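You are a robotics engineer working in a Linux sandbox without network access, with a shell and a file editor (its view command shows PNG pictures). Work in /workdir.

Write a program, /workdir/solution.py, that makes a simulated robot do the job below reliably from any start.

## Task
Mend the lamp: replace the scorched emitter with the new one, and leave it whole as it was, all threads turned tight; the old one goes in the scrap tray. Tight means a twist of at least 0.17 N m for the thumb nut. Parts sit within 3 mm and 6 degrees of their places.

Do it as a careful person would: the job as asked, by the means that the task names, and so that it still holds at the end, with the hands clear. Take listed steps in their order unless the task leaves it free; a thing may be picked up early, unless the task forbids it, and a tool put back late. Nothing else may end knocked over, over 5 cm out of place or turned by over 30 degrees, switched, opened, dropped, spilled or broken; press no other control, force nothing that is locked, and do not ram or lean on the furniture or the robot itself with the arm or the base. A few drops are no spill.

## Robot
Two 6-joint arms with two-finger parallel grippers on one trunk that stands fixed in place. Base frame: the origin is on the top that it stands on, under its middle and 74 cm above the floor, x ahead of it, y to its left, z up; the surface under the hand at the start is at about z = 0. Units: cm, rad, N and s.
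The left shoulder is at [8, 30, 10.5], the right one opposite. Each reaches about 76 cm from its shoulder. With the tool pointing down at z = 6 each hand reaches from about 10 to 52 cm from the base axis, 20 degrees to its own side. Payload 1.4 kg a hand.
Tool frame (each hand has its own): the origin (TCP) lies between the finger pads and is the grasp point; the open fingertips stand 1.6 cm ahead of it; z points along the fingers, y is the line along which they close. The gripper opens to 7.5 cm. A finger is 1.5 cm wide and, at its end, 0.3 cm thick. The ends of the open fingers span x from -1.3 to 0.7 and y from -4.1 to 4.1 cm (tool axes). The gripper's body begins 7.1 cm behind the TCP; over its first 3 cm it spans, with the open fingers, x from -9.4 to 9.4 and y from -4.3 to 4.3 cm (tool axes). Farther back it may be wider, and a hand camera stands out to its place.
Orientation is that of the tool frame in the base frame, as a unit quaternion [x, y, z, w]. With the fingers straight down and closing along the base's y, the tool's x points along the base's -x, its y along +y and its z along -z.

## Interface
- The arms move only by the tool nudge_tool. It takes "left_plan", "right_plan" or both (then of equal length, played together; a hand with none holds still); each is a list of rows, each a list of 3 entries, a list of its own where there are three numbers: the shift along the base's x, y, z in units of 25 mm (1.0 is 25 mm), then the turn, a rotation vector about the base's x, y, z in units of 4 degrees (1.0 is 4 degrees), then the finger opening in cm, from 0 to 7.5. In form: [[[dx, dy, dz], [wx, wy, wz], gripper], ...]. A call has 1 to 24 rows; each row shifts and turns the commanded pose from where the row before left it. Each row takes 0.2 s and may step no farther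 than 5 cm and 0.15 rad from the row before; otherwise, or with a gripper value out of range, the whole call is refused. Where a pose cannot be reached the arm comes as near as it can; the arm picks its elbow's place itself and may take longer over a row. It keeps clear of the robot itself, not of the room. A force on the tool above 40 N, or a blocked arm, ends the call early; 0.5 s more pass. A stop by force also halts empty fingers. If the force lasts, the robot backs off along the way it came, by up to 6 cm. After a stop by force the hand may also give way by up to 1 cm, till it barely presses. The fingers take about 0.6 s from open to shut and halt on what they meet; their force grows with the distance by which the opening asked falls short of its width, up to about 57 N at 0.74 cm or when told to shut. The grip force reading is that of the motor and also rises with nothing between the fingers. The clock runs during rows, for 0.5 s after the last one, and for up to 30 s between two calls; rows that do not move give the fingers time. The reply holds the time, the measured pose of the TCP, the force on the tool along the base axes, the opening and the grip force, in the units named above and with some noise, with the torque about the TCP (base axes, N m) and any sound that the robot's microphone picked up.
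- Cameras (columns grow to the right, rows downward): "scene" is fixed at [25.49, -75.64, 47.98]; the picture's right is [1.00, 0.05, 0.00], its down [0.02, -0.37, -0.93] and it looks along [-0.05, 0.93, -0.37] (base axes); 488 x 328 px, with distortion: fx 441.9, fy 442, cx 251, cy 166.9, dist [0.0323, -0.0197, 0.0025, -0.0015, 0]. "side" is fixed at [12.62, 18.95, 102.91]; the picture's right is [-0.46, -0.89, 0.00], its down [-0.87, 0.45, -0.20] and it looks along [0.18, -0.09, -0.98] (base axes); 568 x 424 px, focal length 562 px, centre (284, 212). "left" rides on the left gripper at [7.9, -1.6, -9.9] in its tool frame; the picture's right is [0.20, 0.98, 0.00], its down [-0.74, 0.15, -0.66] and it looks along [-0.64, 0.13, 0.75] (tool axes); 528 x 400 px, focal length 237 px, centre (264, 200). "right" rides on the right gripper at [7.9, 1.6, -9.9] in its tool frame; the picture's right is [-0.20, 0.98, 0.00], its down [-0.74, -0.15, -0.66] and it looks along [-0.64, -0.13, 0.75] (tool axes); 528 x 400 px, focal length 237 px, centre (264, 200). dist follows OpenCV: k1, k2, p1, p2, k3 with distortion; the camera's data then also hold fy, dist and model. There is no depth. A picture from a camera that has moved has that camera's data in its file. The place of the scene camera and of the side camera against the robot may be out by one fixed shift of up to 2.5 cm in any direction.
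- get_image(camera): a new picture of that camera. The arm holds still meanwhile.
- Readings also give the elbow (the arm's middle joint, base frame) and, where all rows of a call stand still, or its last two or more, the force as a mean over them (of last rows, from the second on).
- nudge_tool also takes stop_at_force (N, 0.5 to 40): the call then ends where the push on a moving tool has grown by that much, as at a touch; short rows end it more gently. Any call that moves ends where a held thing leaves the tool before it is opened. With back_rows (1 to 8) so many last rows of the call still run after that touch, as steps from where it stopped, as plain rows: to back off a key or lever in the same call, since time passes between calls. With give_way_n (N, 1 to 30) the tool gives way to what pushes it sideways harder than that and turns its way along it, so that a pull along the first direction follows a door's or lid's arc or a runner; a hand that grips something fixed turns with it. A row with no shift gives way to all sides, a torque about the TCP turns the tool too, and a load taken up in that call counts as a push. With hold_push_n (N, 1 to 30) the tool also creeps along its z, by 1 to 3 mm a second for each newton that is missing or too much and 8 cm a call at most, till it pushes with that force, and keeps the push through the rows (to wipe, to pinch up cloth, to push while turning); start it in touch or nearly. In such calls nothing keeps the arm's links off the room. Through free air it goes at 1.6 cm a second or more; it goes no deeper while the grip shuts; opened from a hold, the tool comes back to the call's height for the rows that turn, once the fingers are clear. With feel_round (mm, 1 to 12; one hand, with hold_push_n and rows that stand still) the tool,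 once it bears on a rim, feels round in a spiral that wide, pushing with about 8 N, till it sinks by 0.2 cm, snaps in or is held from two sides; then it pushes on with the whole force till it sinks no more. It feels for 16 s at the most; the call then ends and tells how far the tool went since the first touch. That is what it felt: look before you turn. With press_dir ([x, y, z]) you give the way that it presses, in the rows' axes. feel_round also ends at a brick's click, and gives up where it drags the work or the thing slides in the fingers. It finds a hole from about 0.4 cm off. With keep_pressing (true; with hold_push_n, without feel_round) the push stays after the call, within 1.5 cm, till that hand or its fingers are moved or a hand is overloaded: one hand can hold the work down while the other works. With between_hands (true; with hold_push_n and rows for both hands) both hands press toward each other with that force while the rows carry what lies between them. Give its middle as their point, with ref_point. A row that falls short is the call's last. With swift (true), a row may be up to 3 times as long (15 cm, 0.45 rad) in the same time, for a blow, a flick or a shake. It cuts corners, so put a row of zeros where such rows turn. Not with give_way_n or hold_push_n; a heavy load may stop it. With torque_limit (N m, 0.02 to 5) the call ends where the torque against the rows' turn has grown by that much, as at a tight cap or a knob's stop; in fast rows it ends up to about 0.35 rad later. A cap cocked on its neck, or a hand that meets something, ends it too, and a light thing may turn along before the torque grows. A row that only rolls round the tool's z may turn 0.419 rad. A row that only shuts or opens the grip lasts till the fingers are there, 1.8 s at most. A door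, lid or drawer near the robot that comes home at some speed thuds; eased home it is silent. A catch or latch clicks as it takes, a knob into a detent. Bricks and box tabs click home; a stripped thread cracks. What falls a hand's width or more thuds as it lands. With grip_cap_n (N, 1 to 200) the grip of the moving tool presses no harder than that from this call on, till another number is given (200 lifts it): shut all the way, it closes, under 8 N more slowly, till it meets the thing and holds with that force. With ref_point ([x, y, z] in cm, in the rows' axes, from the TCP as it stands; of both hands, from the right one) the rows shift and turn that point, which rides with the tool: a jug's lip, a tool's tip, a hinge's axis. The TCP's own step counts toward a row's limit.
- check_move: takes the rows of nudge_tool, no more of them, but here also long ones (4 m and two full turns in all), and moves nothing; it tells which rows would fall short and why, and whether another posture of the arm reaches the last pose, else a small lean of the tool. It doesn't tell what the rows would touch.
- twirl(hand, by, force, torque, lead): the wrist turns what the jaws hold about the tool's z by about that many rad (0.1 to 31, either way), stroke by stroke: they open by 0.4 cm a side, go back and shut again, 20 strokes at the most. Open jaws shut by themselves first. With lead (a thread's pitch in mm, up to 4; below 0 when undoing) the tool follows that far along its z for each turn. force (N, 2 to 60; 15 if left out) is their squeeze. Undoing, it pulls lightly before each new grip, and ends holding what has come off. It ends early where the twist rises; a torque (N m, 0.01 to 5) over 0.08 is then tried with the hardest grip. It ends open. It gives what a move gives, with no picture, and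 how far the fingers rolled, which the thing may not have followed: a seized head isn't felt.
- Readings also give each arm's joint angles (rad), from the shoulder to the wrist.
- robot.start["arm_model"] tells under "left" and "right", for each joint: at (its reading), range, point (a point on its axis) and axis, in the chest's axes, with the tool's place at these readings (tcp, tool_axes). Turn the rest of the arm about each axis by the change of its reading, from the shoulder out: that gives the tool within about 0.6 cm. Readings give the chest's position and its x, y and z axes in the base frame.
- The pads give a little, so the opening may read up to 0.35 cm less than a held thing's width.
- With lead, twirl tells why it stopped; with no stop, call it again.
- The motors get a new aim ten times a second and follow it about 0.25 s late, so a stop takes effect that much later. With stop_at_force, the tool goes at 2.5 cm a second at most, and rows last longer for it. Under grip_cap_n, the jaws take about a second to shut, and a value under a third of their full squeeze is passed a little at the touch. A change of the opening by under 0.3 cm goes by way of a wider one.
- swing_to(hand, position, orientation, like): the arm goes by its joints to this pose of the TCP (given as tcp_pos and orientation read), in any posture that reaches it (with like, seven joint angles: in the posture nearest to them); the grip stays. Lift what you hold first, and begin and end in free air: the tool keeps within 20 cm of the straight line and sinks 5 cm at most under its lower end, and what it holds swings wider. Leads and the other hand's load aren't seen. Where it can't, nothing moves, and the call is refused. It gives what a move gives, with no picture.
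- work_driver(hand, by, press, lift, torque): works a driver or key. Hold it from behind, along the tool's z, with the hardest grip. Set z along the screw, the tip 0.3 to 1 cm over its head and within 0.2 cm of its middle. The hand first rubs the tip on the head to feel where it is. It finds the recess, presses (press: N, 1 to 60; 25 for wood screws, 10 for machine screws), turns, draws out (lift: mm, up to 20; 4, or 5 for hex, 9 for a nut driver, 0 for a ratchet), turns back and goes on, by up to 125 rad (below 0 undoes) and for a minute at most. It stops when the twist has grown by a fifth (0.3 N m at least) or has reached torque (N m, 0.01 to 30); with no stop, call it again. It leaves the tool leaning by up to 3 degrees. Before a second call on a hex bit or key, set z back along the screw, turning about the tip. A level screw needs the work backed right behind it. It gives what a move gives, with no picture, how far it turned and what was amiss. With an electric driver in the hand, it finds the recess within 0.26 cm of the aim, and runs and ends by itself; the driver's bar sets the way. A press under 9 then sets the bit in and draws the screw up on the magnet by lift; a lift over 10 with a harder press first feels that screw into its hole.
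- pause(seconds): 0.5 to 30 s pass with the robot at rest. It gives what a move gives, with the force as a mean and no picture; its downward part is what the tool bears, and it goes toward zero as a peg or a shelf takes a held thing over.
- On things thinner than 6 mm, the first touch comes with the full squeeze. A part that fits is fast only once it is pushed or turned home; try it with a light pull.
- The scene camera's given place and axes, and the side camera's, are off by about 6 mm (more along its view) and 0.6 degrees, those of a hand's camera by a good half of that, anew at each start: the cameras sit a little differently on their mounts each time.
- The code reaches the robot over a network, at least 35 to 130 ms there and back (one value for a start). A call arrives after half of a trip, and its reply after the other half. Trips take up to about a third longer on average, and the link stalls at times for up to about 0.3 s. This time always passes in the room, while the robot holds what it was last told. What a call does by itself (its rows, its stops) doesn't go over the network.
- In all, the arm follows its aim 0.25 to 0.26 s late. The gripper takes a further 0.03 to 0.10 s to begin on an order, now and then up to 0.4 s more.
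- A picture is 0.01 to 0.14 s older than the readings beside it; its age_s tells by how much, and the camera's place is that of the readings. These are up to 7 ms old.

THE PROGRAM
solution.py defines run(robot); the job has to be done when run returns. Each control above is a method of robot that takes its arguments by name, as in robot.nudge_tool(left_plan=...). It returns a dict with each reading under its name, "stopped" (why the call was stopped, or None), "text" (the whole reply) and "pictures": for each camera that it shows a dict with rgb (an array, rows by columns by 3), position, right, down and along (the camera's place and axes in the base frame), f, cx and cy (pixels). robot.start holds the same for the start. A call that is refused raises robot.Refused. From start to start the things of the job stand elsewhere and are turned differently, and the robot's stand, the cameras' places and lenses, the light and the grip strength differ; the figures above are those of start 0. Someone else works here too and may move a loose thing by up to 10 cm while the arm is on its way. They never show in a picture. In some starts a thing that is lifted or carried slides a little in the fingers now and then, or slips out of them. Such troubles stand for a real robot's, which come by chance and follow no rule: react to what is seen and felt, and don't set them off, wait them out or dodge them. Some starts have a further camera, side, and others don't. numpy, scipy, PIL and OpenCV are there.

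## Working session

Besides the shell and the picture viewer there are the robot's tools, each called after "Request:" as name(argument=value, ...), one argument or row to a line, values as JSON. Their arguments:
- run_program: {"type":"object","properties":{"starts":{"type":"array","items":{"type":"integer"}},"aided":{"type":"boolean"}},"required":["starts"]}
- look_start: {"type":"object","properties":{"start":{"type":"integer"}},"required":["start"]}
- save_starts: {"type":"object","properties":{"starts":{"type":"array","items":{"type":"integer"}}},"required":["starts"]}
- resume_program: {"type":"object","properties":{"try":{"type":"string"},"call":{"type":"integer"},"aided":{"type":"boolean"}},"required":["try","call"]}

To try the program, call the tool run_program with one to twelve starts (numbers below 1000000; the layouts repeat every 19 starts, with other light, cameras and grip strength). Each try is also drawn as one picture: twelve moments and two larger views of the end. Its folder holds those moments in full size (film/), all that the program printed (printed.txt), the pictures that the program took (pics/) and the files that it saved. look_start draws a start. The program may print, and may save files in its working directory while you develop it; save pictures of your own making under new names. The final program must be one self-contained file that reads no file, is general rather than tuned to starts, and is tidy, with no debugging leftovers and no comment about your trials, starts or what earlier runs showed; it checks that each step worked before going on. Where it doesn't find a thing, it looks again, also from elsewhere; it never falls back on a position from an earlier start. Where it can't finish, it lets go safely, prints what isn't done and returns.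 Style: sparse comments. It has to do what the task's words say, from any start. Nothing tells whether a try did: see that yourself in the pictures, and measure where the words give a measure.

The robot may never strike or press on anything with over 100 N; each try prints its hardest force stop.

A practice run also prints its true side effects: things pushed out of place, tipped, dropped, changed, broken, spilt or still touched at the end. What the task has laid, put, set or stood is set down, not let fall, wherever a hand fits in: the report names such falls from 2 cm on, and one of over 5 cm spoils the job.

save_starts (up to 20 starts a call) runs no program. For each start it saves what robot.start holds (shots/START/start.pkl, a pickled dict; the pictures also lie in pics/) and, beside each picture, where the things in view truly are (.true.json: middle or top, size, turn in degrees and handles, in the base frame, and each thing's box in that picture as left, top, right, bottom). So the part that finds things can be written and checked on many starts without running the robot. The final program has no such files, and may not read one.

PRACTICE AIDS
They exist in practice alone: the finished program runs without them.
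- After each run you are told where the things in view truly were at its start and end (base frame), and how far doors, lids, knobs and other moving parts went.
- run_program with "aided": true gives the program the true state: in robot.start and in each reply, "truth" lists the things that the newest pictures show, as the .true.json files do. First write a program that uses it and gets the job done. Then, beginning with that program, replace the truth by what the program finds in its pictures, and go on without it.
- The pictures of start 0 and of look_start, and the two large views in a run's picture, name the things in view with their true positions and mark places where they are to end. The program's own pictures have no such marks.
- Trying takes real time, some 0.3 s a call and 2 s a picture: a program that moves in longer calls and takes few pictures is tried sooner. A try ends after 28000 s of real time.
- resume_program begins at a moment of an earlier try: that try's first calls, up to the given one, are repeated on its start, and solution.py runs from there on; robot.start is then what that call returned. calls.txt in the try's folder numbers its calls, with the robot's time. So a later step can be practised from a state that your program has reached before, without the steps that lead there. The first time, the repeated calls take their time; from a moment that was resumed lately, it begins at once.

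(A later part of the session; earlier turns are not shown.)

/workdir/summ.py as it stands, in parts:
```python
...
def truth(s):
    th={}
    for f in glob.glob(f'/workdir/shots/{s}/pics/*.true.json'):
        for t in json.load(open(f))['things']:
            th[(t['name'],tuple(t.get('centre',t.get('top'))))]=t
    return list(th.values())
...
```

```bash
cd /workdir && cat src/h_nuts.py logw.py dev.py build.sh
```

```text
# ---------------------------------------------------------------- the thumb nuts

STROKE, LEAD = 1.7, 0.1 / (2 * np.pi)  # a stroke turns the hand from -STROKE to STROKE; cm per rad
THREAD = 0.6  # a nut comes off this high over its seat
NUT_GRIP = downward((0.1, 0, 1.87), 0)
NUT_OPEN, NUT_SHUT = 3.7, 1.5
TIGHT = 0.38  # N m beyond the friction, well over the 0.17 asked for


class Stud:
    """Turns a nut on one stud. Heights count from the nut's seat, angles from the middle of a stroke."""

    def __init__(self, worker, nut):
        self.worker, self.hand, self.bench, self.nut = worker, worker.hand, worker.bench, nut
        self.seat = flat(*nut.pose[:3, 3], self.hand.bearing(nut.pose[:3, 3]))
        self.engaged, self.height, self.angle = True, 0.0, 0.0
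        self.friction = []

    def place(self, angle, height=None):
        return self.seat @ flat(0, 0, self.height if height is None else height, angle)

    def measure(self):
        view, nut = self.hand.look_at_lamp(), self.nut
        others = self.bench.others(view, nut)
        fit = view.locate(NUT, view.world @ self.place(0), springs((0.01, 0.01, 0.2), 0.002), others, 10)
        if self.bench.judge(nut, view, fit, others) is None:
            self.engaged, nut.lost = self.height < THREAD - 0.15, self.height >= THREAD - 0.15
            raise Trouble('a thumb nut is not on its stud')
        height = (inv(view.world @ self.seat) @ fit.T)[2, 3]
        LOG('nut', round(self.height, 3), round(height, 3), twist_of(inv(self.place(self.angle) @ NUT_GRIP) @ self.hand.tool()) / (1, 1, 1, DEG, DEG, DEG))
        self.height += (height - self.height) * (0.4 if abs(height - self.height) < 0.08 else 0.8)
        nut.pose = self.place(0)

    def line_up(self, over=0.0):
        for attempt in range(5):
            self.measure()
            goal = raised(self.place(self.angle), over) @ NUT_GRIP
            miss = twist_of(pose(-Z) @ inv(self.hand.tool()) @ goal @ pose(Z))
            size = max(norm(miss[:3]) / 0.18, norm(miss[3:5]) / (1.5 * DEG))
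            if size > 1:
                self.hand.correct(goal, Z)
            if size < 2:
                return
        raise Trouble('the hand does not come to the thumb nut')

    def approach(self, angle):
        self.angle = angle
        self.hand.travel(raised(self.place(angle), 2.2) @ NUT_GRIP, NUT_OPEN)
        self.line_up(2.2)
        self.hand.move(self.place(angle) @ NUT_GRIP, pace=0.6)

    def leave(self):
        self.hand.send([self.hand.q])
        self.hand.move(raised(self.hand.tool(), 3.2), opening=NUT_OPEN, pace=1)

    def turn(self, angle, opening=None, grip=NUT_GRIP, press=0.0):
        """Swings the hand round the stud, with the nut unless the fingers are open. Returns the twist against the turn."""
        hand, path, q = self.hand, [], self.hand.q
        height = self.height + (0 if opening == NUT_OPEN else LEAD * (angle - self.angle))
        n = 1 + int(abs(angle - self.angle) / (0.3 if opening == NUT_OPEN else 0.25))
        for at, level in np.linspace((self.angle, self.height), (angle, height), n + 1)[1:]:
            q = hand.solve(self.place(at, level - press) @ grip, q)
            if q is None:
                raise Trouble('a thumb nut is out of reach')
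            path.append(q)
        reply = hand.follow(path, opening=opening, swift=True)
        twist = -np.sign(angle - self.angle) * reply[hand.name + '_torque'][2]
        LOG('turn', round(angle, 2), 'twist', twist, 'gap', hand.gap, reply[hand.name + '_force'])
        self.angle, self.height = angle, height
        return twist

    def comes_off(self):
        """Pulls lightly at the gripped nut, and ends holding it if it is free."""
        hand, nut = self.hand, self.nut
        q, before = hand.q, hand.tool()
        if not hand.held:
            hand.held, nut.grip = nut, inv(self.place(self.angle)) @ before
        self.engaged = False
        self.worker.lift(1.2)
        rise = hand.tool()[2, 3] - before[2, 3]
        LOG('pull', round(rise, 2), hand.reply[hand.name + '_force'])
        if rise < 0.7:
            self.engaged, hand.held, nut.pose = True, None, self.place(0)
            hand.send([q])
        return not self.engaged

    def undo(self):
        if self.engaged:
            self.approach(-STROKE)
            for _ in range(20):
                self.line_up()
                self.turn(STROKE, NUT_SHUT)
                if self.height > THREAD - 0.06 and self.comes_off():
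                    break
                self.turn(-STROKE, NUT_OPEN)
            else:
                raise Trouble('a thumb nut does not come off')
        self.worker.clear_away(self.nut)

    def start(self):
        """Sets the nut on the stud and turns it till the thread holds it."""
        for _ in range(3):
            if self.engaged:
                return
            self.worker.take_squarely(self.nut)
            seat = self.worker.thread(self.nut, self.place(0, THREAD), STUD_TOP - NUT_FOOT - THREAD)
            self.angle, self.height = yaw_of(inv(self.seat) @ seat), THREAD
            self.turn(-STROKE, grip=self.nut.grip, press=0.15)
            self.comes_off()
        if not self.engaged:
            raise Trouble('a thumb nut does not take its thread')

    def run_down(self):
        """Screws the nut on till it is just short of the frame, which would tip under one nut alone."""
        if self.engaged:
            self.approach(STROKE)
        else:
            self.start()
            self.turn(STROKE, NUT_OPEN)
        for _ in range(20):
            self.line_up()
            left = (self.height - 0.04) / LEAD
            if left < 0.5:
                return self.leave()
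            twist = self.turn(STROKE - min(left, 2 * STROKE), NUT_SHUT)
            self.friction.append(twist)
            if left < 2 * STROKE or twist > np.median(self.friction) + 0.25:
                return self.leave()
            self.turn(STROKE, NUT_OPEN)
        raise Trouble('a thumb nut does not run down')

    def tighten(self, wanted):
        """Turns in ever smaller steps till the twist is reached or the fingers slip. Returns the angle that it took."""
        friction, turned = np.clip(np.median(self.friction or [0.1]), 0.03, 0.2), 0.0
        self.approach(0.9)
        for _ in range(8):
            self.line_up()
            self.hand.fingers(NUT_SHUT)
            twist = peak = 0.0
            while self.angle > -STROKE + 0.3:
                by = np.clip((wanted - twist) / 1.2, 0.07, min(0.3, 0.07 + turned))
                twist, turned = self.turn(self.angle - by) - friction, turned + by
                peak = max(peak, twist)
                if twist >= wanted or (peak > 0.3 and twist < peak - 0.1):
                    self.leave()
                    return turned
            self.hand.send([self.hand.q])
            self.turn(0.9, NUT_OPEN)
        raise Trouble('a thumb nut does not get tight')


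# ---------------------------------------------------------------- the job

def tighten_evenly(studs):
    for stud in studs[::-1]:
        stud.tighten(TIGHT / 2)
    for i in range(8):
        if studs[1 - i % 2].tighten(TIGHT) < 0.3 and i > 0:
            return
    raise Trouble('the thumb nuts do not stay tight')


def persist(worker, action, tries=8):
    for attempt in range(tries):
        try:
            if attempt:
                worker.back_off()
            return action()
        except Trouble as trouble:
            LOG('TROUBLE', trouble)
            if attempt == tries - 1:
                raise


def run(robot):
    bench = Bench()
    hand, view, fit = choose_hand([Hand(robot, name, bench) for name in ('right', 'left')])
    worker = Worker(hand)
    worker.survey(view, fit)
    studs = [Stud(worker, nut) for nut in bench.nuts]
    steps = [('take off the first thumb nut', studs[0].undo),
             ('take off the second thumb nut', studs[1].undo),
             ('lift off the window frame', lambda: worker.clear_away(bench.frame)),
             ('put the scorched emitter in the scrap tray', lambda: worker.discard(bench.old)),
             ('fit the new emitter', lambda: worker.fit(bench.new, SINK_TOP, PIN_TOP)),
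             ('put the window frame back', lambda: worker.fit(bench.frame, FRAME_FOOT, STUD_TOP)),
             ('screw on the first thumb nut', studs[0].run_down),
             ('screw on the second thumb nut', studs[1].run_down),
             ('tighten the thumb nuts', lambda: tighten_evenly(studs))]
    for name, action in steps:
        LOG('STEP', name)
        persist(worker, action)
    hand.travel(hand.post(0, 22, 15), 7.5)
    LOG('DONE')

class Logged:
    n=0;t=0
    def __init__(s,r):
        s._r=r;s.start=r.start;s.Refused=r.Refused;s.f=open('log.pkl','wb');s._w('start',{},r.start)
    def _w(s,n,k,o):
        import pickle
        o=dict(o);o['pictures']={c:{**p,'rgb':cv2.imencode('.png',p['rgb'])[1].tobytes()} for c,p in o.get('pictures',{}).items()}
        o['state']=_state()
        pickle.dump((n,k,o),s.f);s.f.flush()
    def __getattr__(s,n):
        def f(**k):
            o=getattr(s._r,n)(**k);s._w(n,k,o);Logged.n+=1;Logged.t=o.get('time_s',Logged.t)
            if n!='get_image' and extra(o)[1:]: LOG('SAYS',extra(o)[1:])
            if Logged.t>LIMIT: raise SystemError('too long')
            return o
        return f
_out=[];_hands=[];LIMIT=2500
def _state():
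    if not _hands: return None
    b=_hands[0].bench
    return dict(things=[(t.pose,t.grip,t.lost) for t in b.things],hands={h.name:(h.mount,h.usual_bias,h.bias,b.things.index(h.held) if h.held else None,h.opening) for h in _hands},bare=np.packbits(b.bare),seen=np.packbits(b.seen))
def P(*x):
    if not _out: _out.append(open('out.txt','w'));np.set_printoptions(precision=2,suppress=True,linewidth=200,legacy='1.25')
    print(*x,file=_out[0],flush=True)
def LOG(*x): P(Logged.n,round(Logged.t),*x)
def extra(o): return [l for l in o['text'].split('\n') if not l.startswith(('left_','right_','chest','head pan','stops so','left joints','right joints'))]
_init=Hand.__init__
def _init2(s,*a):
    _init(s,*a);_hands.append(s)
Hand.__init__=_init2
_run=run
def run(robot):
    import traceback,time
    try: _run(Logged(robot))
    except Exception: P(traceback.format_exc());print('FAILED',traceback.format_exc()[-150:])
    P('cpu',time.process_time())
import glob,os
def LOG(*x):
    if VERB[0]: print(*x)
VERB=[0]
from util import *
for _f in sorted(glob.glob('/workdir/src/*.py')): exec(compile(open(_f).read(),_f,'exec'))
def overlay(pic,items,sc=3,crop=None,pad=15,label=''):
    im=cv2.resize(np.clip(pic.rgb,0,255).astype(np.uint8)[...,::-1],None,fx=sc,fy=sc,interpolation=cv2.INTER_CUBIC);U=[]
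    cols=[(0,0,255),(0,255,0),(255,0,255),(0,255,255),(255,255,0)]
    for i,(m,T,*oth) in enumerate(items):
        rows,keep=pic.visible(m,T,*oth);uv=pic.project(apply(T,rows[keep,:3]));U.append(uv)
        for u in uv: cv2.circle(im,tuple(np.round(((u+0.5)*sc-0.5)*16).astype(int)),14,cols[i%5],-1,cv2.LINE_AA,4)
    if crop is not None:
        U=np.vstack(U) if U else np.zeros((0,2))
        if len(crop)==2:
            c=(U.min(0)+U.max(0))/2 if len(U) else pic.size/2
            a=np.clip(c-np.array(crop)/2,0,pic.size-np.array(crop)).astype(int);crop=[*a,*(a+crop)]
        im=im[int(crop[1]*sc):int(crop[1]*sc)+int((crop[3]-crop[1])*sc),int(crop[0]*sc):int(crop[0]*sc)+int((crop[2]-crop[0])*sc)].copy()
    cv2.putText(im,label,(3,14),0,0.5,(0,255,255),1)
    return im
def sheet(ims,cols,name='/workdir/pics/o.png'):
    ims=list(ims)
    while len(ims)%cols: ims.append(ims[0]*0)
    cv2.imwrite(name,np.vstack([np.hstack(ims[i:i+cols]) for i in range(0,len(ims),cols)]))
def tool_of(o,h): return pose(o[h+'_tcp_pos'],Rotation.from_quat(o[h+'_orientation']).as_matrix())
def bundle(build,par,sig,views,blurs=(2,1.5,1,1,.7,.7,.5,.5,.5)):
    """views: dicts with pic,T,prior,K,arg,others"""
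    names=list(par);x=np.array([par[n] for n in names],float);x0=x.copy();S=np.diag([1/sig.get(n,sig['*'])**2 for n in names])
    for blur in blurs:
        A=S.copy();b=-S@(x-x0);keepv=[];cache={}
        for v in views:
            for pic,arg,oth in v['s']:
                if arg not in cache: cache[arg]=[build(dict(zip(names,x+d)),arg) for d in np.vstack([0*x,1e-3*np.eye(len(x))])]
            f=refine([(p,cache[a][0],o) for p,a,o in v['s']],v['T'],v['prior'],v['K'],(blur,));T=v['T']=f.T;v['fit']=f
            if f.support<v.get('min',0.1): continue
            acc=[]
            for pic,arg,oth in v['s']:
                ms=cache[arg];rows,keep=pic.visible(ms[0],T,oth);rows=rows[keep]
                if len(rows)<8: continue
                uv,n=pic.normals(rows,T);where,merit=pic.crossings(uv,n,np.ceil(2+2*blur))
                bel=merit*np.exp(-.5*(where/blur)**2);sh=bel/(bel.sum(1,keepdims=True)+.15)*rows[:,6:]/blur**2
                eye=inv(T)[:3,3]
                acc.append((sh.sum(1,keepdims=True),(sh*where).sum(1),pic.jacobian(rows,T,n),np.array([((pic.project(apply(T,m.samples(eye)[keep,:3]))-uv)*n).sum(1)/1e-3 for m in ms[1:]]).T))
            w,r,J,G=[np.concatenate(z) for z in zip(*acc)]
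            H=np.linalg.inv(J.T@(J*w)+v['K']);C=G.T@(J*w)
            A+=G.T@(G*w)-C@H@C.T;b+=G.T@r-C@H@(J.T@r-v['K']@twist_of(inv(v['prior'])@T));keepv.append((v,H@C.T))
        d=np.linalg.solve(A,b);x+=d
        for v,M in keepv: v['T']=v['T']@step(-M@d)
    sd=np.sqrt(np.diag(np.linalg.inv(A)))
    print(' '.join(f'{n}={a:.3f}({s:.3f})' for n,a,s in zip(names,x,sd)))
    return dict(zip(names,x))
def nominal(h):
    s=1 if h=='left' else -1
    return pose((7.9,-1.65*s,-10.0),Rotation.from_matrix(np.array([[.2*s,.98,0],[-.74,.152*s,-.657],[-.642,.132*s,.754]]).T).as_matrix())
if os.path.exists('/workdir/pics/o.png'): os.remove('/workdir/pics/o.png')
class Fake:
    def __init__(s,start): s.start=start
def views(run,hands=None):
    L=load(run);st=L[0][2];A={};out=[];last=st
    for i,(n,k,o) in enumerate(L):
        if n=='get_image':
            h=k['camera']
            if h not in('left','right') or (hands and h not in hands): continue
            if h not in A:
                a=A[h]=Arm(Fake(st),h);a.mount=find_mount([(Picture(st['pictures'][h]),a.gap)],a.mount,a.side).T
            a=A[h];a.read(last);out.append((i,a,lambda d=o['pictures'][h],a=a,g=a.gap,q=a.q:View(d,a.mount,g,q,a.forward(q+a.bias))))
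        elif 'left_joint angles' in o: last=o
    return out
class Replay:
    """R=Replay(dir); R.at(n) -> (bench, hand, view) as they stood when call n (a get_image) returned"""
    def __init__(s,run):
        s.L=load(glob.glob(f'/workdir/runs/{run}*')[0],pics=False);st=s.L[0][2]
        for p in st['pictures'].values(): p['rgb']=s.dec(p)
        s.bench=Bench();s.hands={};s.st=st;s.shots=[i for i,(n,k,o) in enumerate(s.L) if n=='get_image']
    def dec(s,p): return cv2.imdecode(np.frombuffer(p['rgb'],np.uint8),1)
    def at(s,n,after=False):
        _,k,o=s.L[n];name=k['camera'];b=s.bench
        if name not in s.hands:
            sf=Hand.study_fingers;Hand.study_fingers=lambda *a:0;s.hands[name]=Hand(Fake(s.st),name,b);Hand.study_fingers=sf
        h=s.hands[name];S=s.L[min(n+after,len(s.L)-1)][2]['state']
        h.read(next(x[2] for x in s.L[n::-1] if name+'_joint angles' in x[2]))
        for t,(t.pose,t.grip,t.lost) in zip(b.things,S['things']): t.mirages=[]
        h.mount,h.usual_bias,bias,held,h.opening=S['hands'][name];h.held=None if held is None else b.things[held];h.bias=bias if after else h.usual_bias
        for a in('bare','seen'): setattr(b,a,np.unpackbits(S[a])[:len(CELLS)].reshape(MAP_SHAPE).astype(bool))
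        b.chart();d=dict(o['pictures'][name]);d['rgb']=s.dec(d);s.data=d
        if h.held: h.held.pose=h.tool()@inv(h.held.grip)
        return b,h,View(d,h.mount,h.gap,h.q,h.tool())
#!/bin/bash
# build.sh body.py : sources + logger + test body
cd /workdir; cat src/*.py logw.py $1 > solution.py
```

```bash
cd /workdir && ls runs | tail -8; wc runs/023_start106/out.txt; grep -v "judge\| lamp " runs/023_start106/out.txt | cut -c1-130 | head -210
```

```text
022_start112
022_start115
022_start116
022_start117
023_start100
023_start106
023_start108
023_start111
  579  6860 34314 runs/023_start106/out.txt
7 16 calibrate [ 0.    0.25 -0.02  1.01  1.37 -0.46] [33.59 19.71 -0.01 -0.  ] [0.04]
9 20 calibrate [ 0.   -2.98  1.73  2.51  1.61  0.9 ] [32.08 20.65  0.18  0.02] [1.17 1.33]
11 24 calibrate [-0.   -0.67 -0.27  2.13  1.26 -0.32] [33.04 19.91  0.32  0.  ] [1.92 2.36 1.01]
13 28 calibrate [ 0.   -0.51 -0.49  2.12  1.17 -0.45] [33.15 19.84  0.39 -0.  ] [1.37 3.18 0.85 1.69]
15 32 calibrate [-0.   -0.11 -0.45  1.69  1.26 -0.17] [33.36 19.85  0.25  0.  ] [3.56 3.29 1.35 2.07 1.24]
17 36 calibrate [-0.    0.   -0.6   1.73  1.31 -0.17] [33.41 19.84  0.28  0.  ] [3.09 3.18 2.24 1.75 1.33 4.12]
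19 40 calibrate [ 0.   -0.18 -0.18  1.47  1.35  0.15] [33.36 19.85  0.18  0.01] [2.79 2.78 2.59 1.67 1.28 3.6  3.23]
27 51 STEP take off the first thumb nut
29 59 nut 0.0 0.2 [-0.12  0.04 -2.2  -0.45  0.64 -0.51]
32 62 nut 0.16 0.173 [-0.06  0.14 -0.24 -0.3   0.01  0.31]
34 68 turn 1.7 twist 0.06 gap 2.24 [2.1, -1.6, -0.7]
35 72 turn -1.7 twist 0.07 gap 3.74 [3.0, -1.2, 0.7]
36 72 nut 0.219 0.182 [-0.03  0.11 -0.14 -0.34 -0.19 -0.16]
38 78 turn 1.7 twist 0.09 gap 2.27 [1.8, -0.8, 1.0]
39 82 turn -1.7 twist 0.08 gap 3.67 [3.6, -1.0, 1.5]
40 82 nut 0.258 0.132 [-0.02  0.09 -0.18 -0.63 -0.84 -0.24]
42 88 turn 1.7 twist 0.06 gap 2.2 [1.9, 0.5, 0.0]
43 92 turn -1.7 twist 0.04 gap 3.71 [3.3, -1.2, 2.0]
44 92 nut 0.211 0.174 [-0.06  0.06 -0.19 -0.48 -0.34 -0.48]
46 98 turn 1.7 twist 0.04 gap 2.27 [2.7, 0.2, 0.9]
47 102 turn -1.7 twist 0.04 gap 3.67 [3.4, -2.2, 1.9]
48 102 nut 0.251 0.247 [-0.1   0.12 -0.21 -0.6  -0.19 -0.4 ]
50 108 turn 1.7 twist 0.04 gap 2.2 [2.0, 0.3, 1.1]
51 112 turn -1.7 twist 0.05 gap 3.71 [3.7, -1.5, 1.3]
52 112 nut 0.303 0.264 [-0.18  0.03 -0.25 -0.55 -0.43 -0.24]
54 118 turn 1.7 twist 0.08 gap 2.27 [2.6, 1.9, 0.2]
55 121 turn -1.7 twist 0.03 gap 3.67 [3.0, -1.2, 1.6]
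56 121 nut 0.342 0.483 [-0.29  0.13 -0.21 -0.23  0.91 -0.2 ]
58 128 turn 1.7 twist 0.05 gap 2.24 [1.9, -0.4, 0.5]
59 131 turn -1.7 twist 0.08 gap 3.74 [3.7, -1.4, 1.3]
60 131 nut 0.509 0.505 [-0.12  0.14 -0.24 -0.71 -0.6  -0.32]
62 137 turn 1.7 twist 0.08 gap 2.27 [1.2, 0.6, -0.9]
63 139 pull 0.09 [-1.4, -1.7, -13.0]
65 144 turn -1.7 twist 0.08 gap 3.67 [3.3, -1.4, 1.2]
66 144 nut 0.561 0.405 [-0.05  0.05 -0.25 -0.96 -1.33 -0.15]
68 146 nut 0.436 0.643 [-0.26  0.12 -0.12  0.17  1.4   0.1 ]
70 152 turn 1.7 twist 0.07 gap 2.24 [2.1, -1.0, 0.4]
71 154 pull 0.1 [-2.5, -2.4, -12.9]
73 158 turn -1.7 twist 0.01 gap 3.74 [3.0, -0.9, 1.2]
74 158 nut 0.655 0.493 [ 0.18  0.01 -0.06 -0.85 -1.33 -0.22]
76 164 turn 1.7 twist 0.02 gap 2.27 [2.0, 0.1, 0.0]
77 166 pull 0.04 [-2.9, -1.3, -13.7]
79 171 turn -1.7 twist 0.03 gap 3.67 [2.8, 0.2, 1.4]
80 171 nut 0.58 0.564 [-0.07  0.07 -0.21 -0.46 -0.2  -0.37]
82 177 turn 1.7 twist 0.06 gap 2.24 [2.5, 0.5, 2.2]
83 178 pull 0.09 [-2.9, -1.7, -14.7]
85 183 turn -1.7 twist 0.03 gap 3.74 [4.4, -0.4, 2.2]
86 183 nut 0.628 0.727 [-0.21  0.12 -0.16 -0.44  0.55 -0.4 ]
88 189 turn 1.7 twist 0.05 gap 2.27 [2.8, 1.3, 0.4]
89 191 pull 1.13 [-0.1, -0.1, -3.0]
89 191 aside thumb nut [32. 35.  0.]
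91 194 taken 0 21
92 197 down 0.09 0.5
95 200 STEP take off the second thumb nut
98 209 nut 0.0 0.072 [-0.17  0.03 -2.1  -0.21  0.45 -0.01]
101 212 nut 0.029 0.059 [-0.23  0.08  0.19  0.51  0.02  0.33]
103 219 turn 1.7 twist 0.07 gap 2.27 [0.8, -0.9, 0.2]
104 223 turn -1.7 twist 0.03 gap 3.67 [3.5, -2.4, 0.5]
105 223 nut 0.095 0.123 [ 0.14  0.12 -0.07 -0.36  0.09 -0.6 ]
107 228 turn 1.7 twist 0.07 gap 2.24 [2.3, -0.4, 0.5]
108 232 turn -1.7 twist 0.07 gap 3.74 [3.9, -2.3, 0.8]
109 232 nut 0.16 0.156 [-0.18  0.11 -0.1  -0.13 -0.24 -0.12]
111 238 turn 1.7 twist 0.1 gap 2.27 [2.3, -0.4, -0.1]
112 242 turn -1.7 twist 0.05 gap 3.67 [3.0, -2.5, 1.4]
113 242 nut 0.213 0.222 [-0.12  0.13 -0.18 -0.32 -0.23 -0.32]
115 248 turn 1.7 twist 0.08 gap 2.2 [2.0, -0.7, 0.1]
116 252 turn -1.7 twist 0.0 gap 3.71 [2.7, -1.1, 0.6]
117 252 nut 0.27 0.269 [-0.13  0.13 -0.13 -0.4  -0.24 -0.21]
119 258 turn 1.7 twist 0.04 gap 2.27 [1.6, -0.1, 1.0]
120 261 turn -1.7 twist 0.07 gap 3.67 [3.3, -2.0, 0.6]
121 261 nut 0.324 0.328 [-0.18  0.08 -0.14 -0.22 -0.34 -0.1 ]
123 267 turn 1.7 twist 0.09 gap 2.2 [1.6, 0.7, 0.0]
124 271 turn -1.7 twist 0.06 gap 3.71 [4.4, -1.8, 1.8]
125 271 nut 0.38 0.377 [-0.07  0.13 -0.23 -0.57 -0.04 -0.44]
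127 277 turn 1.7 twist 0.1 gap 2.27 [1.0, -0.8, -0.8]
128 281 turn -1.7 twist 0.05 gap 3.67 [3.8, -1.4, 1.3]
129 281 nut 0.433 0.406 [-0.2   0.09 -0.14 -0.51 -0.21 -0.18]
131 287 turn 1.7 twist 0.04 gap 2.24 [0.3, -0.8, -0.8]
132 290 turn -1.7 twist 0.05 gap 3.74 [3.1, -1.5, 1.1]
133 290 nut 0.476 0.493 [-0.03  0.16 -0.25 -0.33 -0.25 -0.43]
135 296 turn 1.7 twist 0.07 gap 2.27 [1.4, -1.1, 0.2]
136 300 turn -1.7 twist 0.02 gap 3.67 [4.0, -2.0, 2.0]
137 300 nut 0.537 0.547 [-0.03  0.14 -0.22 -0.68 -0.13 -0.23]
139 307 turn 1.7 twist 0.07 gap 2.24 [2.6, -0.8, 0.2]
140 308 pull 0.03 [-3.5, -1.7, -12.1]
142 313 turn -1.7 twist 0.04 gap 3.64 [3.3, -1.3, 1.4]
143 313 nut 0.595 0.59 [-0.12  0.07 -0.06 -0.09 -0.13 -0.19]
144 318 turn 1.7 twist 0.05 gap 2.24 [1.6, -1.7, 0.7]
145 319 pull 0.07 [-5.5, -0.3, -14.0]
147 324 turn -1.7 twist 0.02 gap 3.74 [3.1, -1.6, 1.1]
148 324 nut 0.647 0.647 [-0.16  0.13 -0.22 -0.5  -0.26 -0.25]
150 330 turn 1.7 twist 0.05 gap 2.27 [3.1, 0.4, 1.2]
151 332 pull 0.79 [-0.8, -0.5, -3.1]
151 332 aside thumb nut [23.  9.  0.]
153 336 taken 0 21
154 339 down 0.26 0.5
157 342 STEP lift off the window frame
157 342 grip window frame 0.12 1.4 [33.36 19.75  8.02] -1.56 0.0
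161 349 at [-0.06  0.06 -0.15 -0.44 -0.05  0.01]
163 351 closed 4.3 4.38
164 354 aside window frame [15.  1.  0.]
166 358 taken 0 121
167 361 down 0.5 0.5
170 364 STEP put the scorched emitter in the scrap tray
170 364 grip scorched emitter 0.12 1.4 [33.36 19.75  6.82] -1.56 0.0
174 371 at [-0.08  0.15 -0.13 -0.3  -0.19 -0.02]
176 374 closed 3.57 3.6
181 384 down 0.34 0.5
184 387 STEP fit the new emitter
184 387 grip new emitter 0.11 1.4 [38.47 29.25  1.81] 1.02 0.0
191 400 at [-0.29 -0.03 -0.23  0.58 -0.07 -0.11]
193 403 closed 3.57 3.6
195 405 held [-0.01  0.07  0.17] 0.5
198 412 miss [-0.05  0.02  3.57  0.8   1.06 -0.01]
200 414 miss [ 0.05 -0.02  1.39 -1.19 -0.36 -0.16]
202 416 miss [-0.06  0.04  0.56  0.05  0.61  0.18]
204 418 miss [-0.08 -0.07  0.7   0.05  0.35 -0.02]
206 420 miss [-0.02  0.07  0.69 -0.03  0.31  0.22]
208 421 miss [-0.02  0.01  0.8  -0.07  0.09  0.03]
210 423 miss [-0.04  0.05  0.1   0.74  1.25  0.11]
212 425 miss [-0.04  0.05  0.1   0.76  1.27  0.07]
215 429 seated new emitter [-0.02  0.04  0.06 -0.65  0.49  0.2 ]
215 429 STEP put the window frame back
215 429 grip window frame -0.01 1.4 [14.85  0.9   2.47] -1.73 0.03
219 436 at [-0.01 -0.02 -0.11 -0.02 -0.08  0.14]
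220 437 closed 4.3 4.38
222 439 held [-0.   -0.11  0.31] 0.2
224 444 miss [ 0.23  0.11  2.85  0.83 -0.21  0.17]
226 446 miss [ 0.12 -0.1   2.52 -0.12 -0.   -0.1 ]
228 448 miss [ 0.09  0.05  2.03  0.1  -0.28 -0.1 ]
230 449 miss [ 0.06 -0.02  2.01 -0.07 -0.17 -0.13]
232 451 miss [ 0.05 -0.01  2.02 -0.1  -0.15 -0.07]
234 452 miss [ 0.04 -0.    2.02 -0.03 -0.04 -0.08]
236 455 miss [-0.02  0.03  1.41  0.52  1.04 -0.11]
238 457 miss [-0.06  0.06  0.07  0.38  1.1  -0.18]
241 461 seated window frame [-0.04  0.04  0.03  0.15  0.9  -0.05]
241 461 STEP screw on the first thumb nut
241 461 grip thumb nut 0.09 1.4 [32.11 35.1   1.82] 0.24 0.0
245 469 at [ 0.05  0.17 -0.02  0.21 -0.15  2.87]
246 470 closed 2.2 2.4
248 473 held [ 0.11 -0.15  1.32] 1.8
248 473 aside thumb nut [32. 35.  0.]
249 476 SAYS ['stopped in row 6 (left hand): the held thing left the tool; the commanded pose is now the measured one']
250 477 TROUBLE the thumb nut slipped out
252 479 FOUND thumb nut [31.73 35.17  0.  ] 67 0
252 479 grip thumb nut 0.09 1.4 [31.82 35.2   1.82] 0.38 0.0
256 485 at [-0.11 -0.01 -0.13  0.18 -0.19  3.01]
257 487 closed 2.27 2.4
259 489 held [ 0.21 -0.24  0.23] 1.3
261 493 miss [ 0.14 -0.09  1.35 -0.22  0.7   0.  ]
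263 495 miss [ 0.04 -0.01  0.7  -0.18 -0.47 -0.  ]
265 497 miss [-0.02 -0.06  0.45 -0.09  0.23  0.  ]
267 498 miss [-0.02 -0.06  0.5  -0.35 -0.04 -0.  ]
269 500 miss [ 0.01 -0.08  0.31  0.18  0.58 -0.  ]
271 501 miss [ 0.03 -0.08  0.27  0.02  0.58 -0.  ]
273 503 miss [-0.01 -0.01  0.33  0.26  0.57 -0.  ]
275 505 miss [-0.04  0.03  0.07  0.46  1.56 -0.01]
276 510 turn -1.7 twist 0.01 gap 2.27 [7.1, -7.4, 1.8]
277 512 pull 0.07 [0.4, -0.1, -15.2]
279 517 turn 1.7 twist 0.08 gap 3.67 [3.2, -0.8, 0.7]
280 517 nut 0.531 0.581 [-0.13 -0.1  -0.12  0.43 -0.21  0.65]
282 522 turn -1.7 twist 0.11 gap 2.27 [1.1, -1.0, -0.5]
283 526 turn 1.7 twist 0.03 gap 3.67 [2.8, -0.6, 2.5]
284 526 nut 0.497 0.55 [-0.12 -0.15 -0.29  0.82 -0.05  0.26]
286 532 turn -1.7 twist 0.08 gap 2.2 [1.6, -0.8, 0.2]
287 536 turn 1.7 twist 0.05 gap 3.71 [2.8, -1.2, 1.3]
288 536 nut 0.464 0.452 [-0.11 -0.18 -0.1   0.3  -0.42  0.08]
290 542 turn -1.7 twist 0.07 gap 2.27 [0.5, 0.5, 0.8]
291 546 turn 1.7 twist 0.06 gap 3.67 [2.8, -1.0, 2.1]
292 546 nut 0.405 -0.078 [ 0.32 -0.27 -0.26  0.68  0.08  0.22]
294 548 nut 0.019 0.38 [-0.57 -0.18  0.09  0.17 -0.08 -0.37]
296 550 nut 0.308 0.438 [-0.01 -0.02 -0.25  0.48  0.14 -0.05]
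297 554 turn -1.7 twist 0.05 gap 2.2 [1.7, -0.9, -0.2]
298 558 turn 1.7 twist 0.06 gap 3.71 [3.7, -0.5, 0.7]
299 558 nut 0.358 0.375 [-0.06 -0.12 -0.09  0.38 -0.15  0.24]
300 563 turn -1.7 twist 0.05 gap 2.27 [0.5, -0.9, 0.3]
301 567 turn 1.7 twist 0.01 gap 3.67 [3.6, -1.1, 0.9]
302 567 nut 0.311 0.311 [-0.09 -0.17 -0.14  0.54 -0.02  0.18]
304 572 turn -1.7 twist 0.06 gap 2.24 [0.4, -0.1, -0.5]
305 576 turn 1.7 twist 0.04 gap 3.74 [3.2, -1.3, 0.9]
306 576 nut 0.257 0.233 [-0.06 -0.24 -0.16  0.68  0.06  0.3 ]
308 582 turn -1.7 twist 0.08 gap 2.27 [1.5, -0.4, 0.5]
309 586 turn 1.7 twist 0.05 gap 3.67 [3.4, -1.2, 0.8]
310 586 nut 0.193 0.209 [-0.07 -0.31 -0.25  0.65 -0.2   0.09]
312 588 nut 0.199 0.229 [-0.03 -0.09 -0.05  0.19 -0.05 -0.06]
313 592 turn -1.7 twist 0.12 gap 2.24 [0.8, -0.9, 0.9]
314 596 turn 1.7 twist 0.05 gap 3.74 [3.3, -0.3, 1.1]
315 596 nut 0.157 0.138 [ 0.   -0.18 -0.1   0.37  0.33  0.27]
317 602 turn -1.7 twist 0.12 gap 2.27 [-0.1, -1.7, 0.1]
318 606 turn 1.7 twist 0.04 gap 3.74 [4.0, -0.9, 1.0]
319 606 nut 0.095 0.05 [-0.21 -0.27 -0.11  0.47 -0.32 -0.2 ]
321 607 nut 0.077 0.085 [-0.03 -0.13 -0.08  0.2   0.05 -0.22]
322 611 turn -0.84 twist 0.05 gap 2.27 [1.3, -1.9, 1.8]
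324 614 STEP screw on the second thumb nut
324 614 grip thumb nut 0.09 1.4 [23.23  9.04  1.82] -0.87 0.0
328 620 grip thumb nut 0.09 1.4 [23.36  8.88  1.82] -0.74 0.0
334 627 at [-0.12  0.21  0.01 -0.04  0.05 10.77]
335 629 closed 2.24 2.4
337 630 held [ 0.2  -0.3  -0.04] 1.1
337 630 aside thumb nut [23.  9.  0.]
339 633 taken 0 21
340 636 down 0.37 0.5
343 639 grip thumb nut 0.09 1.4 [23.26  8.8   1.82] -0.86 0.0
355 652 at [ 0.07  0.02 -0.11  0.02 -0.24 -4.75]
356 653 closed 2.27 2.4
358 655 held [ 0.23 -0.2   0.01] 1.0
360 660 miss [-0.02 -0.03  1.13 -0.16 -0.33 -0.  ]
362 663 miss [-0.17 -0.52  0.23 -0.9   0.85  0.01]
364 665 miss [-0.02  0.08  0.35  0.14  0.57 -0.  ]
366 666 miss [-0.   -0.04  0.33 -0.45  0.92  0.  ]
```

```bash
cd /workdir && grep -v "judge\| lamp " runs/023_start106/out.txt | cut -c1-110 | tail -n +211 | awk 'NR<8 || NR>38'; grep " lamp " runs/023_start106/out.txt | awk 'NR%4==0' | cut -c1-90
```

```text
368 668 miss [-0.07  0.01  0.1   0.54  1.07 -0.01]
369 673 turn -1.7 twist 0.04 gap 2.27 [4.4, -7.1, 2.1]
370 675 pull 0.06 [-0.9, 1.0, -15.0]
372 680 turn 1.7 twist 0.02 gap 3.67 [4.3, -1.5, 2.3]
373 680 nut 0.535 0.586 [-0.06 -0.02 -0.11  0.35 -0.11  0.15]
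374 684 turn -1.7 twist 0.09 gap 2.2 [2.4, -0.6, 0.2]
375 688 turn 1.7 twist 0.05 gap 3.71 [4.2, -1.0, 1.1]
420 786 STEP tighten the thumb nuts
422 789 nut 0.048 0.148 [-0.24  0.12 -2.53  0.48 -0.18 -0.53]
424 791 nut 0.128 0.139 [ 0.03 -0.07 -2.34  0.28 -0.11  0.13]
426 794 nut 0.132 0.087 [ 0.05 -0.09 -0.13  0.32 -0.33  0.14]
429 798 turn 0.83 twist 0.07 gap 2.24 [-5.2, 0.9, 0.6]
430 799 turn 0.69 twist 0.08 gap 2.24 [-3.4, 0.4, 0.4]
431 801 turn 0.53 twist 0.1 gap 2.24 [-3.2, 0.5, 0.1]
432 802 turn 0.38 twist 0.12 gap 2.24 [-3.7, -0.1, -0.5]
433 803 turn 0.25 twist 0.15 gap 2.24 [-5.2, 1.5, 0.2]
434 804 turn 0.15 twist 0.26 gap 2.24 [-2.9, 0.7, 0.2]
435 806 turn 0.08 twist 0.25 gap 2.24 [-2.8, 1.7, 0.8]
436 807 turn 0.01 twist 0.3 gap 2.24 [-3.0, 1.3, 0.0]
440 814 nut 0.04 -0.023 [-0.13  0.32 -2.15  0.56 -1.06 -0.43]
443 818 nut 0.015 0.002 [-0.22  0.08  0.    0.14 -0.24 -0.51]
446 822 turn 0.83 twist 0.08 gap 2.2 [-3.9, 0.9, -0.2]
447 824 turn 0.69 twist 0.12 gap 2.2 [-4.1, 1.4, -0.5]
448 825 turn 0.57 twist 0.17 gap 2.2 [-3.3, 0.7, 1.2]
449 826 turn 0.49 twist 0.13 gap 2.2 [-2.5, -0.3, -0.3]
450 827 turn 0.38 twist 0.08 gap 2.2 [-4.0, 0.5, 0.6]
451 828 turn 0.22 twist 0.19 gap 2.2 [-2.7, 0.9, 0.2]
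452 830 turn 0.15 twist 0.17 gap 2.2 [-3.9, 1.5, -0.1]
453 831 turn 0.07 twist 0.16 gap 2.2 [-4.0, 1.7, 0.0]
454 832 turn -0.01 twist 0.21 gap 2.2 [-2.7, 0.2, 0.3]
455 834 turn -0.08 twist 0.25 gap 2.2 [-3.4, 1.1, 0.2]
456 835 turn -0.15 twist 0.22 gap 2.2 [-2.5, -0.6, 1.1]
457 836 turn -0.22 twist 0.26 gap 2.2 [0.4, -0.4, 1.9]
458 837 turn -0.29 twist 0.28 gap 2.2 [0.5, -1.5, 3.0]
462 844 nut 0.1 0.137 [-0.12 -0.03 -1.95 -0.5   1.19  0.11]
465 848 nut 0.115 0.106 [ 0.05 -0.16 -0.21  0.21 -0.3   0.51]
468 851 turn 0.83 twist 0.48 gap 2.27 [-4.0, 2.1, 0.1]
472 857 nut -0.009 -0.066 [-0.18  0.28 -2.2   0.6  -1.31 -0.53]
475 861 nut -0.032 -0.034 [-0.15 -0.04  0.09 -0.09 -0.03 -0.28]
478 864 turn 0.83 twist 0.3 gap 2.24 [-1.7, -1.0, 0.1]
479 866 turn 0.7 twist 0.39 gap 2.24 [-2.8, -1.0, -0.1]
480 867 turn 0.63 twist 0.4 gap 2.24 [-2.9, -0.3, -0.3]
481 868 turn 0.56 twist 0.36 gap 2.2 [-3.2, 0.3, 0.9]
482 870 turn 0.48 twist 0.49 gap 2.2 [-3.3, -0.5, 0.0]
486 875 nut 0.11 0.172 [-0.16  0.11 -2.35  0.12  0.95  0.22]
489 879 nut 0.135 0.071 [-0.05  0.15 -0.01 -0.27 -0.34 -0.23]
491 882 turn 0.83 twist 0.53 gap 2.27 [-4.0, 0.6, -1.3]
494 888 DONE
cpu 53.571997219
40 82 lamp 0.82 158 [ 0.07 -0.14  0.14  0.22  0.06 -0.11]
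56 121 lamp 0.82 161 [ 0.08 -0.21  0.22 -0.79  0.11 -0.3 ]
74 158 lamp 0.82 156 [-0.01 -0.01  0.11  0.48  0.17 -0.21]
101 212 lamp 0.81 96 [ 0.1  -0.01  0.18 -0.4   0.28  0.14]
117 252 lamp 0.82 95 [-0.02 -0.23  0.21 -0.53  0.37 -0.06]
133 290 lamp 0.82 95 [ 0.08 -0.21  0.29 -0.53  0.14 -0.05]
198 412 lamp 0.82 221 [ 0.09 -0.11  0.27 -0.61 -0.42 -0.21]
206 420 lamp 0.76 246 [0.04 0.06 0.2  0.39 0.12 0.03]
215 429 lamp 0.78 261 [-0.    0.09  0.29  0.43  0.12  0.15]
230 449 lamp 0.89 147 [-0.01 -0.01  0.15 -0.38 -0.2   0.04]
238 457 lamp 0.79 179 [ 0.09 -0.09  0.18 -0.3  -0.12 -0.  ]
265 497 lamp 0.81 70 [ 0.03  0.06  0.13  0.51  0.28 -0.12]
273 503 lamp 0.77 72 [ 0.02  0.    0.17  0.45  0.31 -0.13]
288 536 lamp 0.82 71 [0.1  0.07 0.18 0.33 0.15 0.15]
299 558 lamp 0.86 95 [0.04 0.04 0.12 0.33 0.29 0.14]
312 588 lamp 0.83 98 [-0.03 -0.02  0.08  0.31  0.38 -0.1 ]
360 660 lamp 0.84 224 [ 0.08  0.04  0.11 -0.15 -0.03  0.34]
368 668 lamp 0.88 190 [ 0.01 -0.01  0.12  0.02  0.    0.06]
384 708 lamp 0.81 210 [ 0.1   0.03  0.04 -0.78 -0.09  0.58]
396 732 lamp 0.8 205 [ 0.1   0.03  0.23  0.2  -0.19  0.12]
410 763 lamp 0.84 200 [0.08 0.01 0.22 0.02 0.02 0.21]
424 791 lamp 0.79 232 [ 0.03  0.    0.16  0.31 -0.26  0.12]
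462 844 lamp 0.79 231 [-0.   -0.15  0.21  0.31 -0.36 -0.03]
486 875 lamp 0.81 232 [ 0.01 -0.06  0.11  0.45 -0.26 -0.03]
```

```bash
cd /workdir && grep "judge" runs/023_start106/out.txt | grep True | awk '$1<28 || ($1>90 && $1<96) || ($1>153 && $1<196) || ($1>214 && $1<223) || ($1>240 && $1<260)|| ($1>324 && $1<359)' | cut -c1-100 | uniq -w 30 | head -70; cat summ.py util.py | head -50; python3 -c "
from summ import *
print(truth(106))" | cut -c1-900
```

```text
27 51 judge scrap tray True 0.8 0.92 0.99 68 [35.   -9.69 -0.17] 1
27 51 judge new emitter True 0.82 0.78 1.0 103 [38.49 29.16 -0.12] 0
91 194 judge thumb nut True 0.8 0.69 0.74 25 [32.27 34.99  2.96] 2
95 200 judge thumb nut True 0.78 0.66 1.0 38 [31.98 34.96  0.2 ] 1
157 342 judge thumb nut True 0.72 0.66 1.0 33 [22.98  9.06  0.34] 2
159 347 judge window frame True 0.86 1.0 0.97 92 [33.49 19.94  6.47] 0
161 349 judge window frame True 0.83 1.0 0.97 85 [33.45 19.86  6.42] 1
166 358 judge window frame True 0.83 0.88 0.95 78 [14.71  0.75  3.21] 2
170 364 judge window frame True 0.84 0.9 1.0 96 [14.83  0.97  0.64] 1
172 369 judge scorched emitter True 0.71 0.94 0.99 76 [33.47 19.91  5.23] 0
174 371 judge scorched emitter True 0.67 0.91 0.99 67 [33.42 19.78  5.18] 1
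179 381 judge scorched emitter True 0.59 0.69 0.84 45 [33.13 -9.43  4.28] 5
179 381 judge scrap tray True 0.58 0.99 0.74 22 [34.28 -9.27  0.23] 3
184 387 judge scorched emitter True 0.76 0.72 1.0 85 [33.12 -8.95  1.07] 1
187 396 judge new emitter True 0.88 0.79 1.0 106 [38.58 29.17  0.11] 0
189 398 judge new emitter True 0.87 0.77 1.0 104 [38.59 29.17  0.18] 1
191 400 judge new emitter True 0.87 0.79 0.99 103 [38.56 29.06  0.11] 1
195 405 judge new emitter True 0.86 0.88 0.84 90 [38.15 29.19  1.25] 1
215 429 judge new emitter True 0.89 0.93 0.99 101 [33.33 19.9   5.06] 1
217 434 judge window frame True 0.85 0.9 1.0 97 [14.66  0.9   0.52] 2
219 436 judge window frame True 0.83 0.89 1.0 94 [14.76  0.86  0.51] 2
222 439 judge window frame True 0.84 0.88 0.95 81 [14.68  1.14  1.77] 1
241 461 judge window frame True 0.82 1.0 0.97 86 [33.31 19.89  6.23] 1
243 466 judge thumb nut True 0.67 0.69 1.0 29 [32.02 35.1   0.05] 2
245 469 judge thumb nut True 0.71 0.69 1.0 32 [32.1  34.92  0.09] 1
248 473 judge thumb nut True 0.68 0.65 0.85 17 [31.56 35.03  0.38] 2
252 479 judge thumb nut True 0.66 0.75 1.0 28 [31.83 35.2  -0.22] 0
254 483 judge thumb nut True 0.74 0.67 1.0 34 [31.69 35.25  0.11] 2
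256 485 judge thumb nut True 0.67 0.69 1.0 29 [31.71 35.16  0.1 ] 1
259 489 judge thumb nut True 0.81 0.73 0.73 24 [31.64 35.09  1.59] 1
326 618 judge thumb nut True 0.73 0.65 1.0 33 [23.    8.95  0.17] 2
328 620 judge thumb nut True 0.73 0.63 1.0 33 [23.18  9.04  0.31] 0
330 622 judge thumb nut True 0.74 0.64 1.0 34 [23.22  9.09  0.2 ] 1
332 624 judge thumb nut True 0.72 0.63 1.0 33 [23.2   9.04  0.26] 1
334 627 judge thumb nut True 0.71 0.68 1.0 32 [23.13  8.97  0.26] 0
337 630 judge thumb nut True 0.75 0.68 0.67 20 [23.07  9.27  1.79] 2
339 633 judge thumb nut True 0.79 0.69 0.67 22 [23.2   8.89  3.05] 0
343 639 judge thumb nut True 0.77 0.64 1.0 37 [23.05  8.95  0.3 ] 1
345 642 judge thumb nut True 0.74 0.64 1.0 34 [23.16  9.    0.19] 1
347 644 judge thumb nut True 0.76 0.64 1.0 35 [23.18  9.02  0.24] 1
349 646 judge thumb nut True 0.73 0.63 1.0 34 [23.18  9.05  0.29] 1
351 647 judge thumb nut True 0.74 0.64 1.0 34 [23.12  9.05  0.24] 1
353 650 judge thumb nut True 0.76 0.64 1.0 35 [23.1   8.88  0.15] 0
355 652 judge thumb nut True 0.65 0.63 1.0 27 [23.    8.98  0.33] 1
358 655 judge thumb nut True 0.78 0.69 0.74 22 [22.91  9.14  1.73] 1
import json,glob,pickle,sys
def truth(s):
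    th={}
    for f in glob.glob(f'/workdir/shots/{s}/pics/*.true.json'):
        for t in json.load(open(f))['things']:
            th[(t['name'],tuple(t.get('centre',t.get('top'))))]=t
    return list(th.values())
if __name__=='__main__':
  for s in sorted(int(p.split('/')[1]) for p in glob.glob('shots/*')):
    if len(sys.argv)>1 and s<int(sys.argv[1]): continue
    th=truth(s)
    st=pickle.load(open(f'shots/{s}/start.pkl','rb'))
    o=f'{s} {"S" if "side" in st["pictures"] else "-"}'
    for n in ['window frame','new emitter','scrap tray','leaflet']:
        for t in th:
            if t['name']==n and t['centre'][1]>-55: o+=f" | {n[:6]} {t['centre'][0]},{t['centre'][1]} y{t['yaw']:.0f}"
    print(o)
import pickle,glob,cv2,numpy as np
from scipy.spatial.transform import Rotation as Rot
np.set_printoptions(precision=3,suppress=True,linewidth=200)
def load(run,pics=True):
    d=glob.glob(f'/workdir/runs/{int(run):03d}_*')[0] if str(run).isdigit() else run
    f=open(glob.glob(d+'/**/log.pkl',recursive=True)[0],'rb');L=[]
    while True:
        try:n,k,o=pickle.load(f)
        except EOFError:break
        if pics:
            for p in o.get('pictures',{}).values(): p['rgb']=cv2.imdecode(np.frombuffer(p['rgb'],np.uint8),1)
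        L.append((n,k,o))
    return L
class Kin:
    def __init__(s,start,h):
        m=start['arm_model'][h];ix=[0,1,3,4,5,6];s.ix=ix
        c=np.array([0,0,10.5])
        s.at=np.array(m['at'])[ix];s.pt=np.array(m['point'])[ix]+c;s.ax=np.array(m['axis'])[ix];s.ax/=np.linalg.norm(s.ax,axis=1)[:,None]
        s.rng=np.array(m['range'])[ix];s.p=np.array(m['tcp'])+c;s.R=Rot.from_matrix(np.array(m['tool_axes']).T).as_matrix()
    def fk(s,q,jac=False):
        R=np.eye(3);t=np.zeros(3);A=[];P=[]
        for i in range(6):
            A.append(R@s.ax[i]);P.append(R@s.pt[i]+t)
            Ri=Rot.from_rotvec(s.ax[i]*(q[i]-s.at[i])).as_matrix()
            t=t+R@(s.pt[i]-Ri@s.pt[i]);R=R@Ri
        p=R@s.p+t
        if jac: A=np.array(A);return p,R@s.R,np.vstack([np.cross(A,p-np.array(P)).T,A.T])
        return p,R@s.R
    def ik(s,p,R,q):
        q=np.array(q,float)
        for i in range(50):
            a,B,J=s.fk(q,True);e=np.r_[p-a,Rot.from_matrix(R@B.T).as_rotvec()]
            if abs(e).max()<1e-6:break
[{'name': 'new emitter', 'centre': [39.0, 28.8, 0.6], 'size': [4.0, 3.6, 1.2], 'yaw': 58.0, 'tilt': 0, 'foot_top_z': [0.0, 1.2], 'box': [226, 69, 290, 137]}, {'name': 'window frame', 'centre': [33.8, 19.5, 6.7], 'size': [9.2, 4.4, 1.0], 'yaw': -90.0, 'tilt': 0, 'foot_top_z': [6.2, 7.2], 'box': [0, 0, 187, 72]}, {'name': 'thumb nut', 'centre': [33.8, 22.9, 7.9], 'size': [2.4, 2.4, 1.5], 'yaw': -90.0, 'tilt': 0, 'foot_top_z': [7.2, 8.7], 'box': [114, 0, 181, 52]}, {'name': 'thumb nut', 'centre': [33.8, 16.1, 7.9], 'size': [2.4, 2.4, 1.5], 'yaw': -90.0, 'tilt': 0, 'foot_top_z': [7.2, 8.7], 'box': [0, 0, 19, 13]}, {'name': 'scorched emitter', 'centre': [33.8, 19.5, 5.6], 'size': [4.0, 3.6, 1.2], 'yaw': -90.0, 'tilt': 0, 'foot_top_z': [5.0, 6.2], 'box': [60, 0, 116, 35]}, {'name':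 'lamp scrap', 'top': [34.8, -9.5, 0.4], 'size': [9.4, 12.4], 'yaw': -90.0}, {'name': 'dosing tip', 'centre': [40.
```

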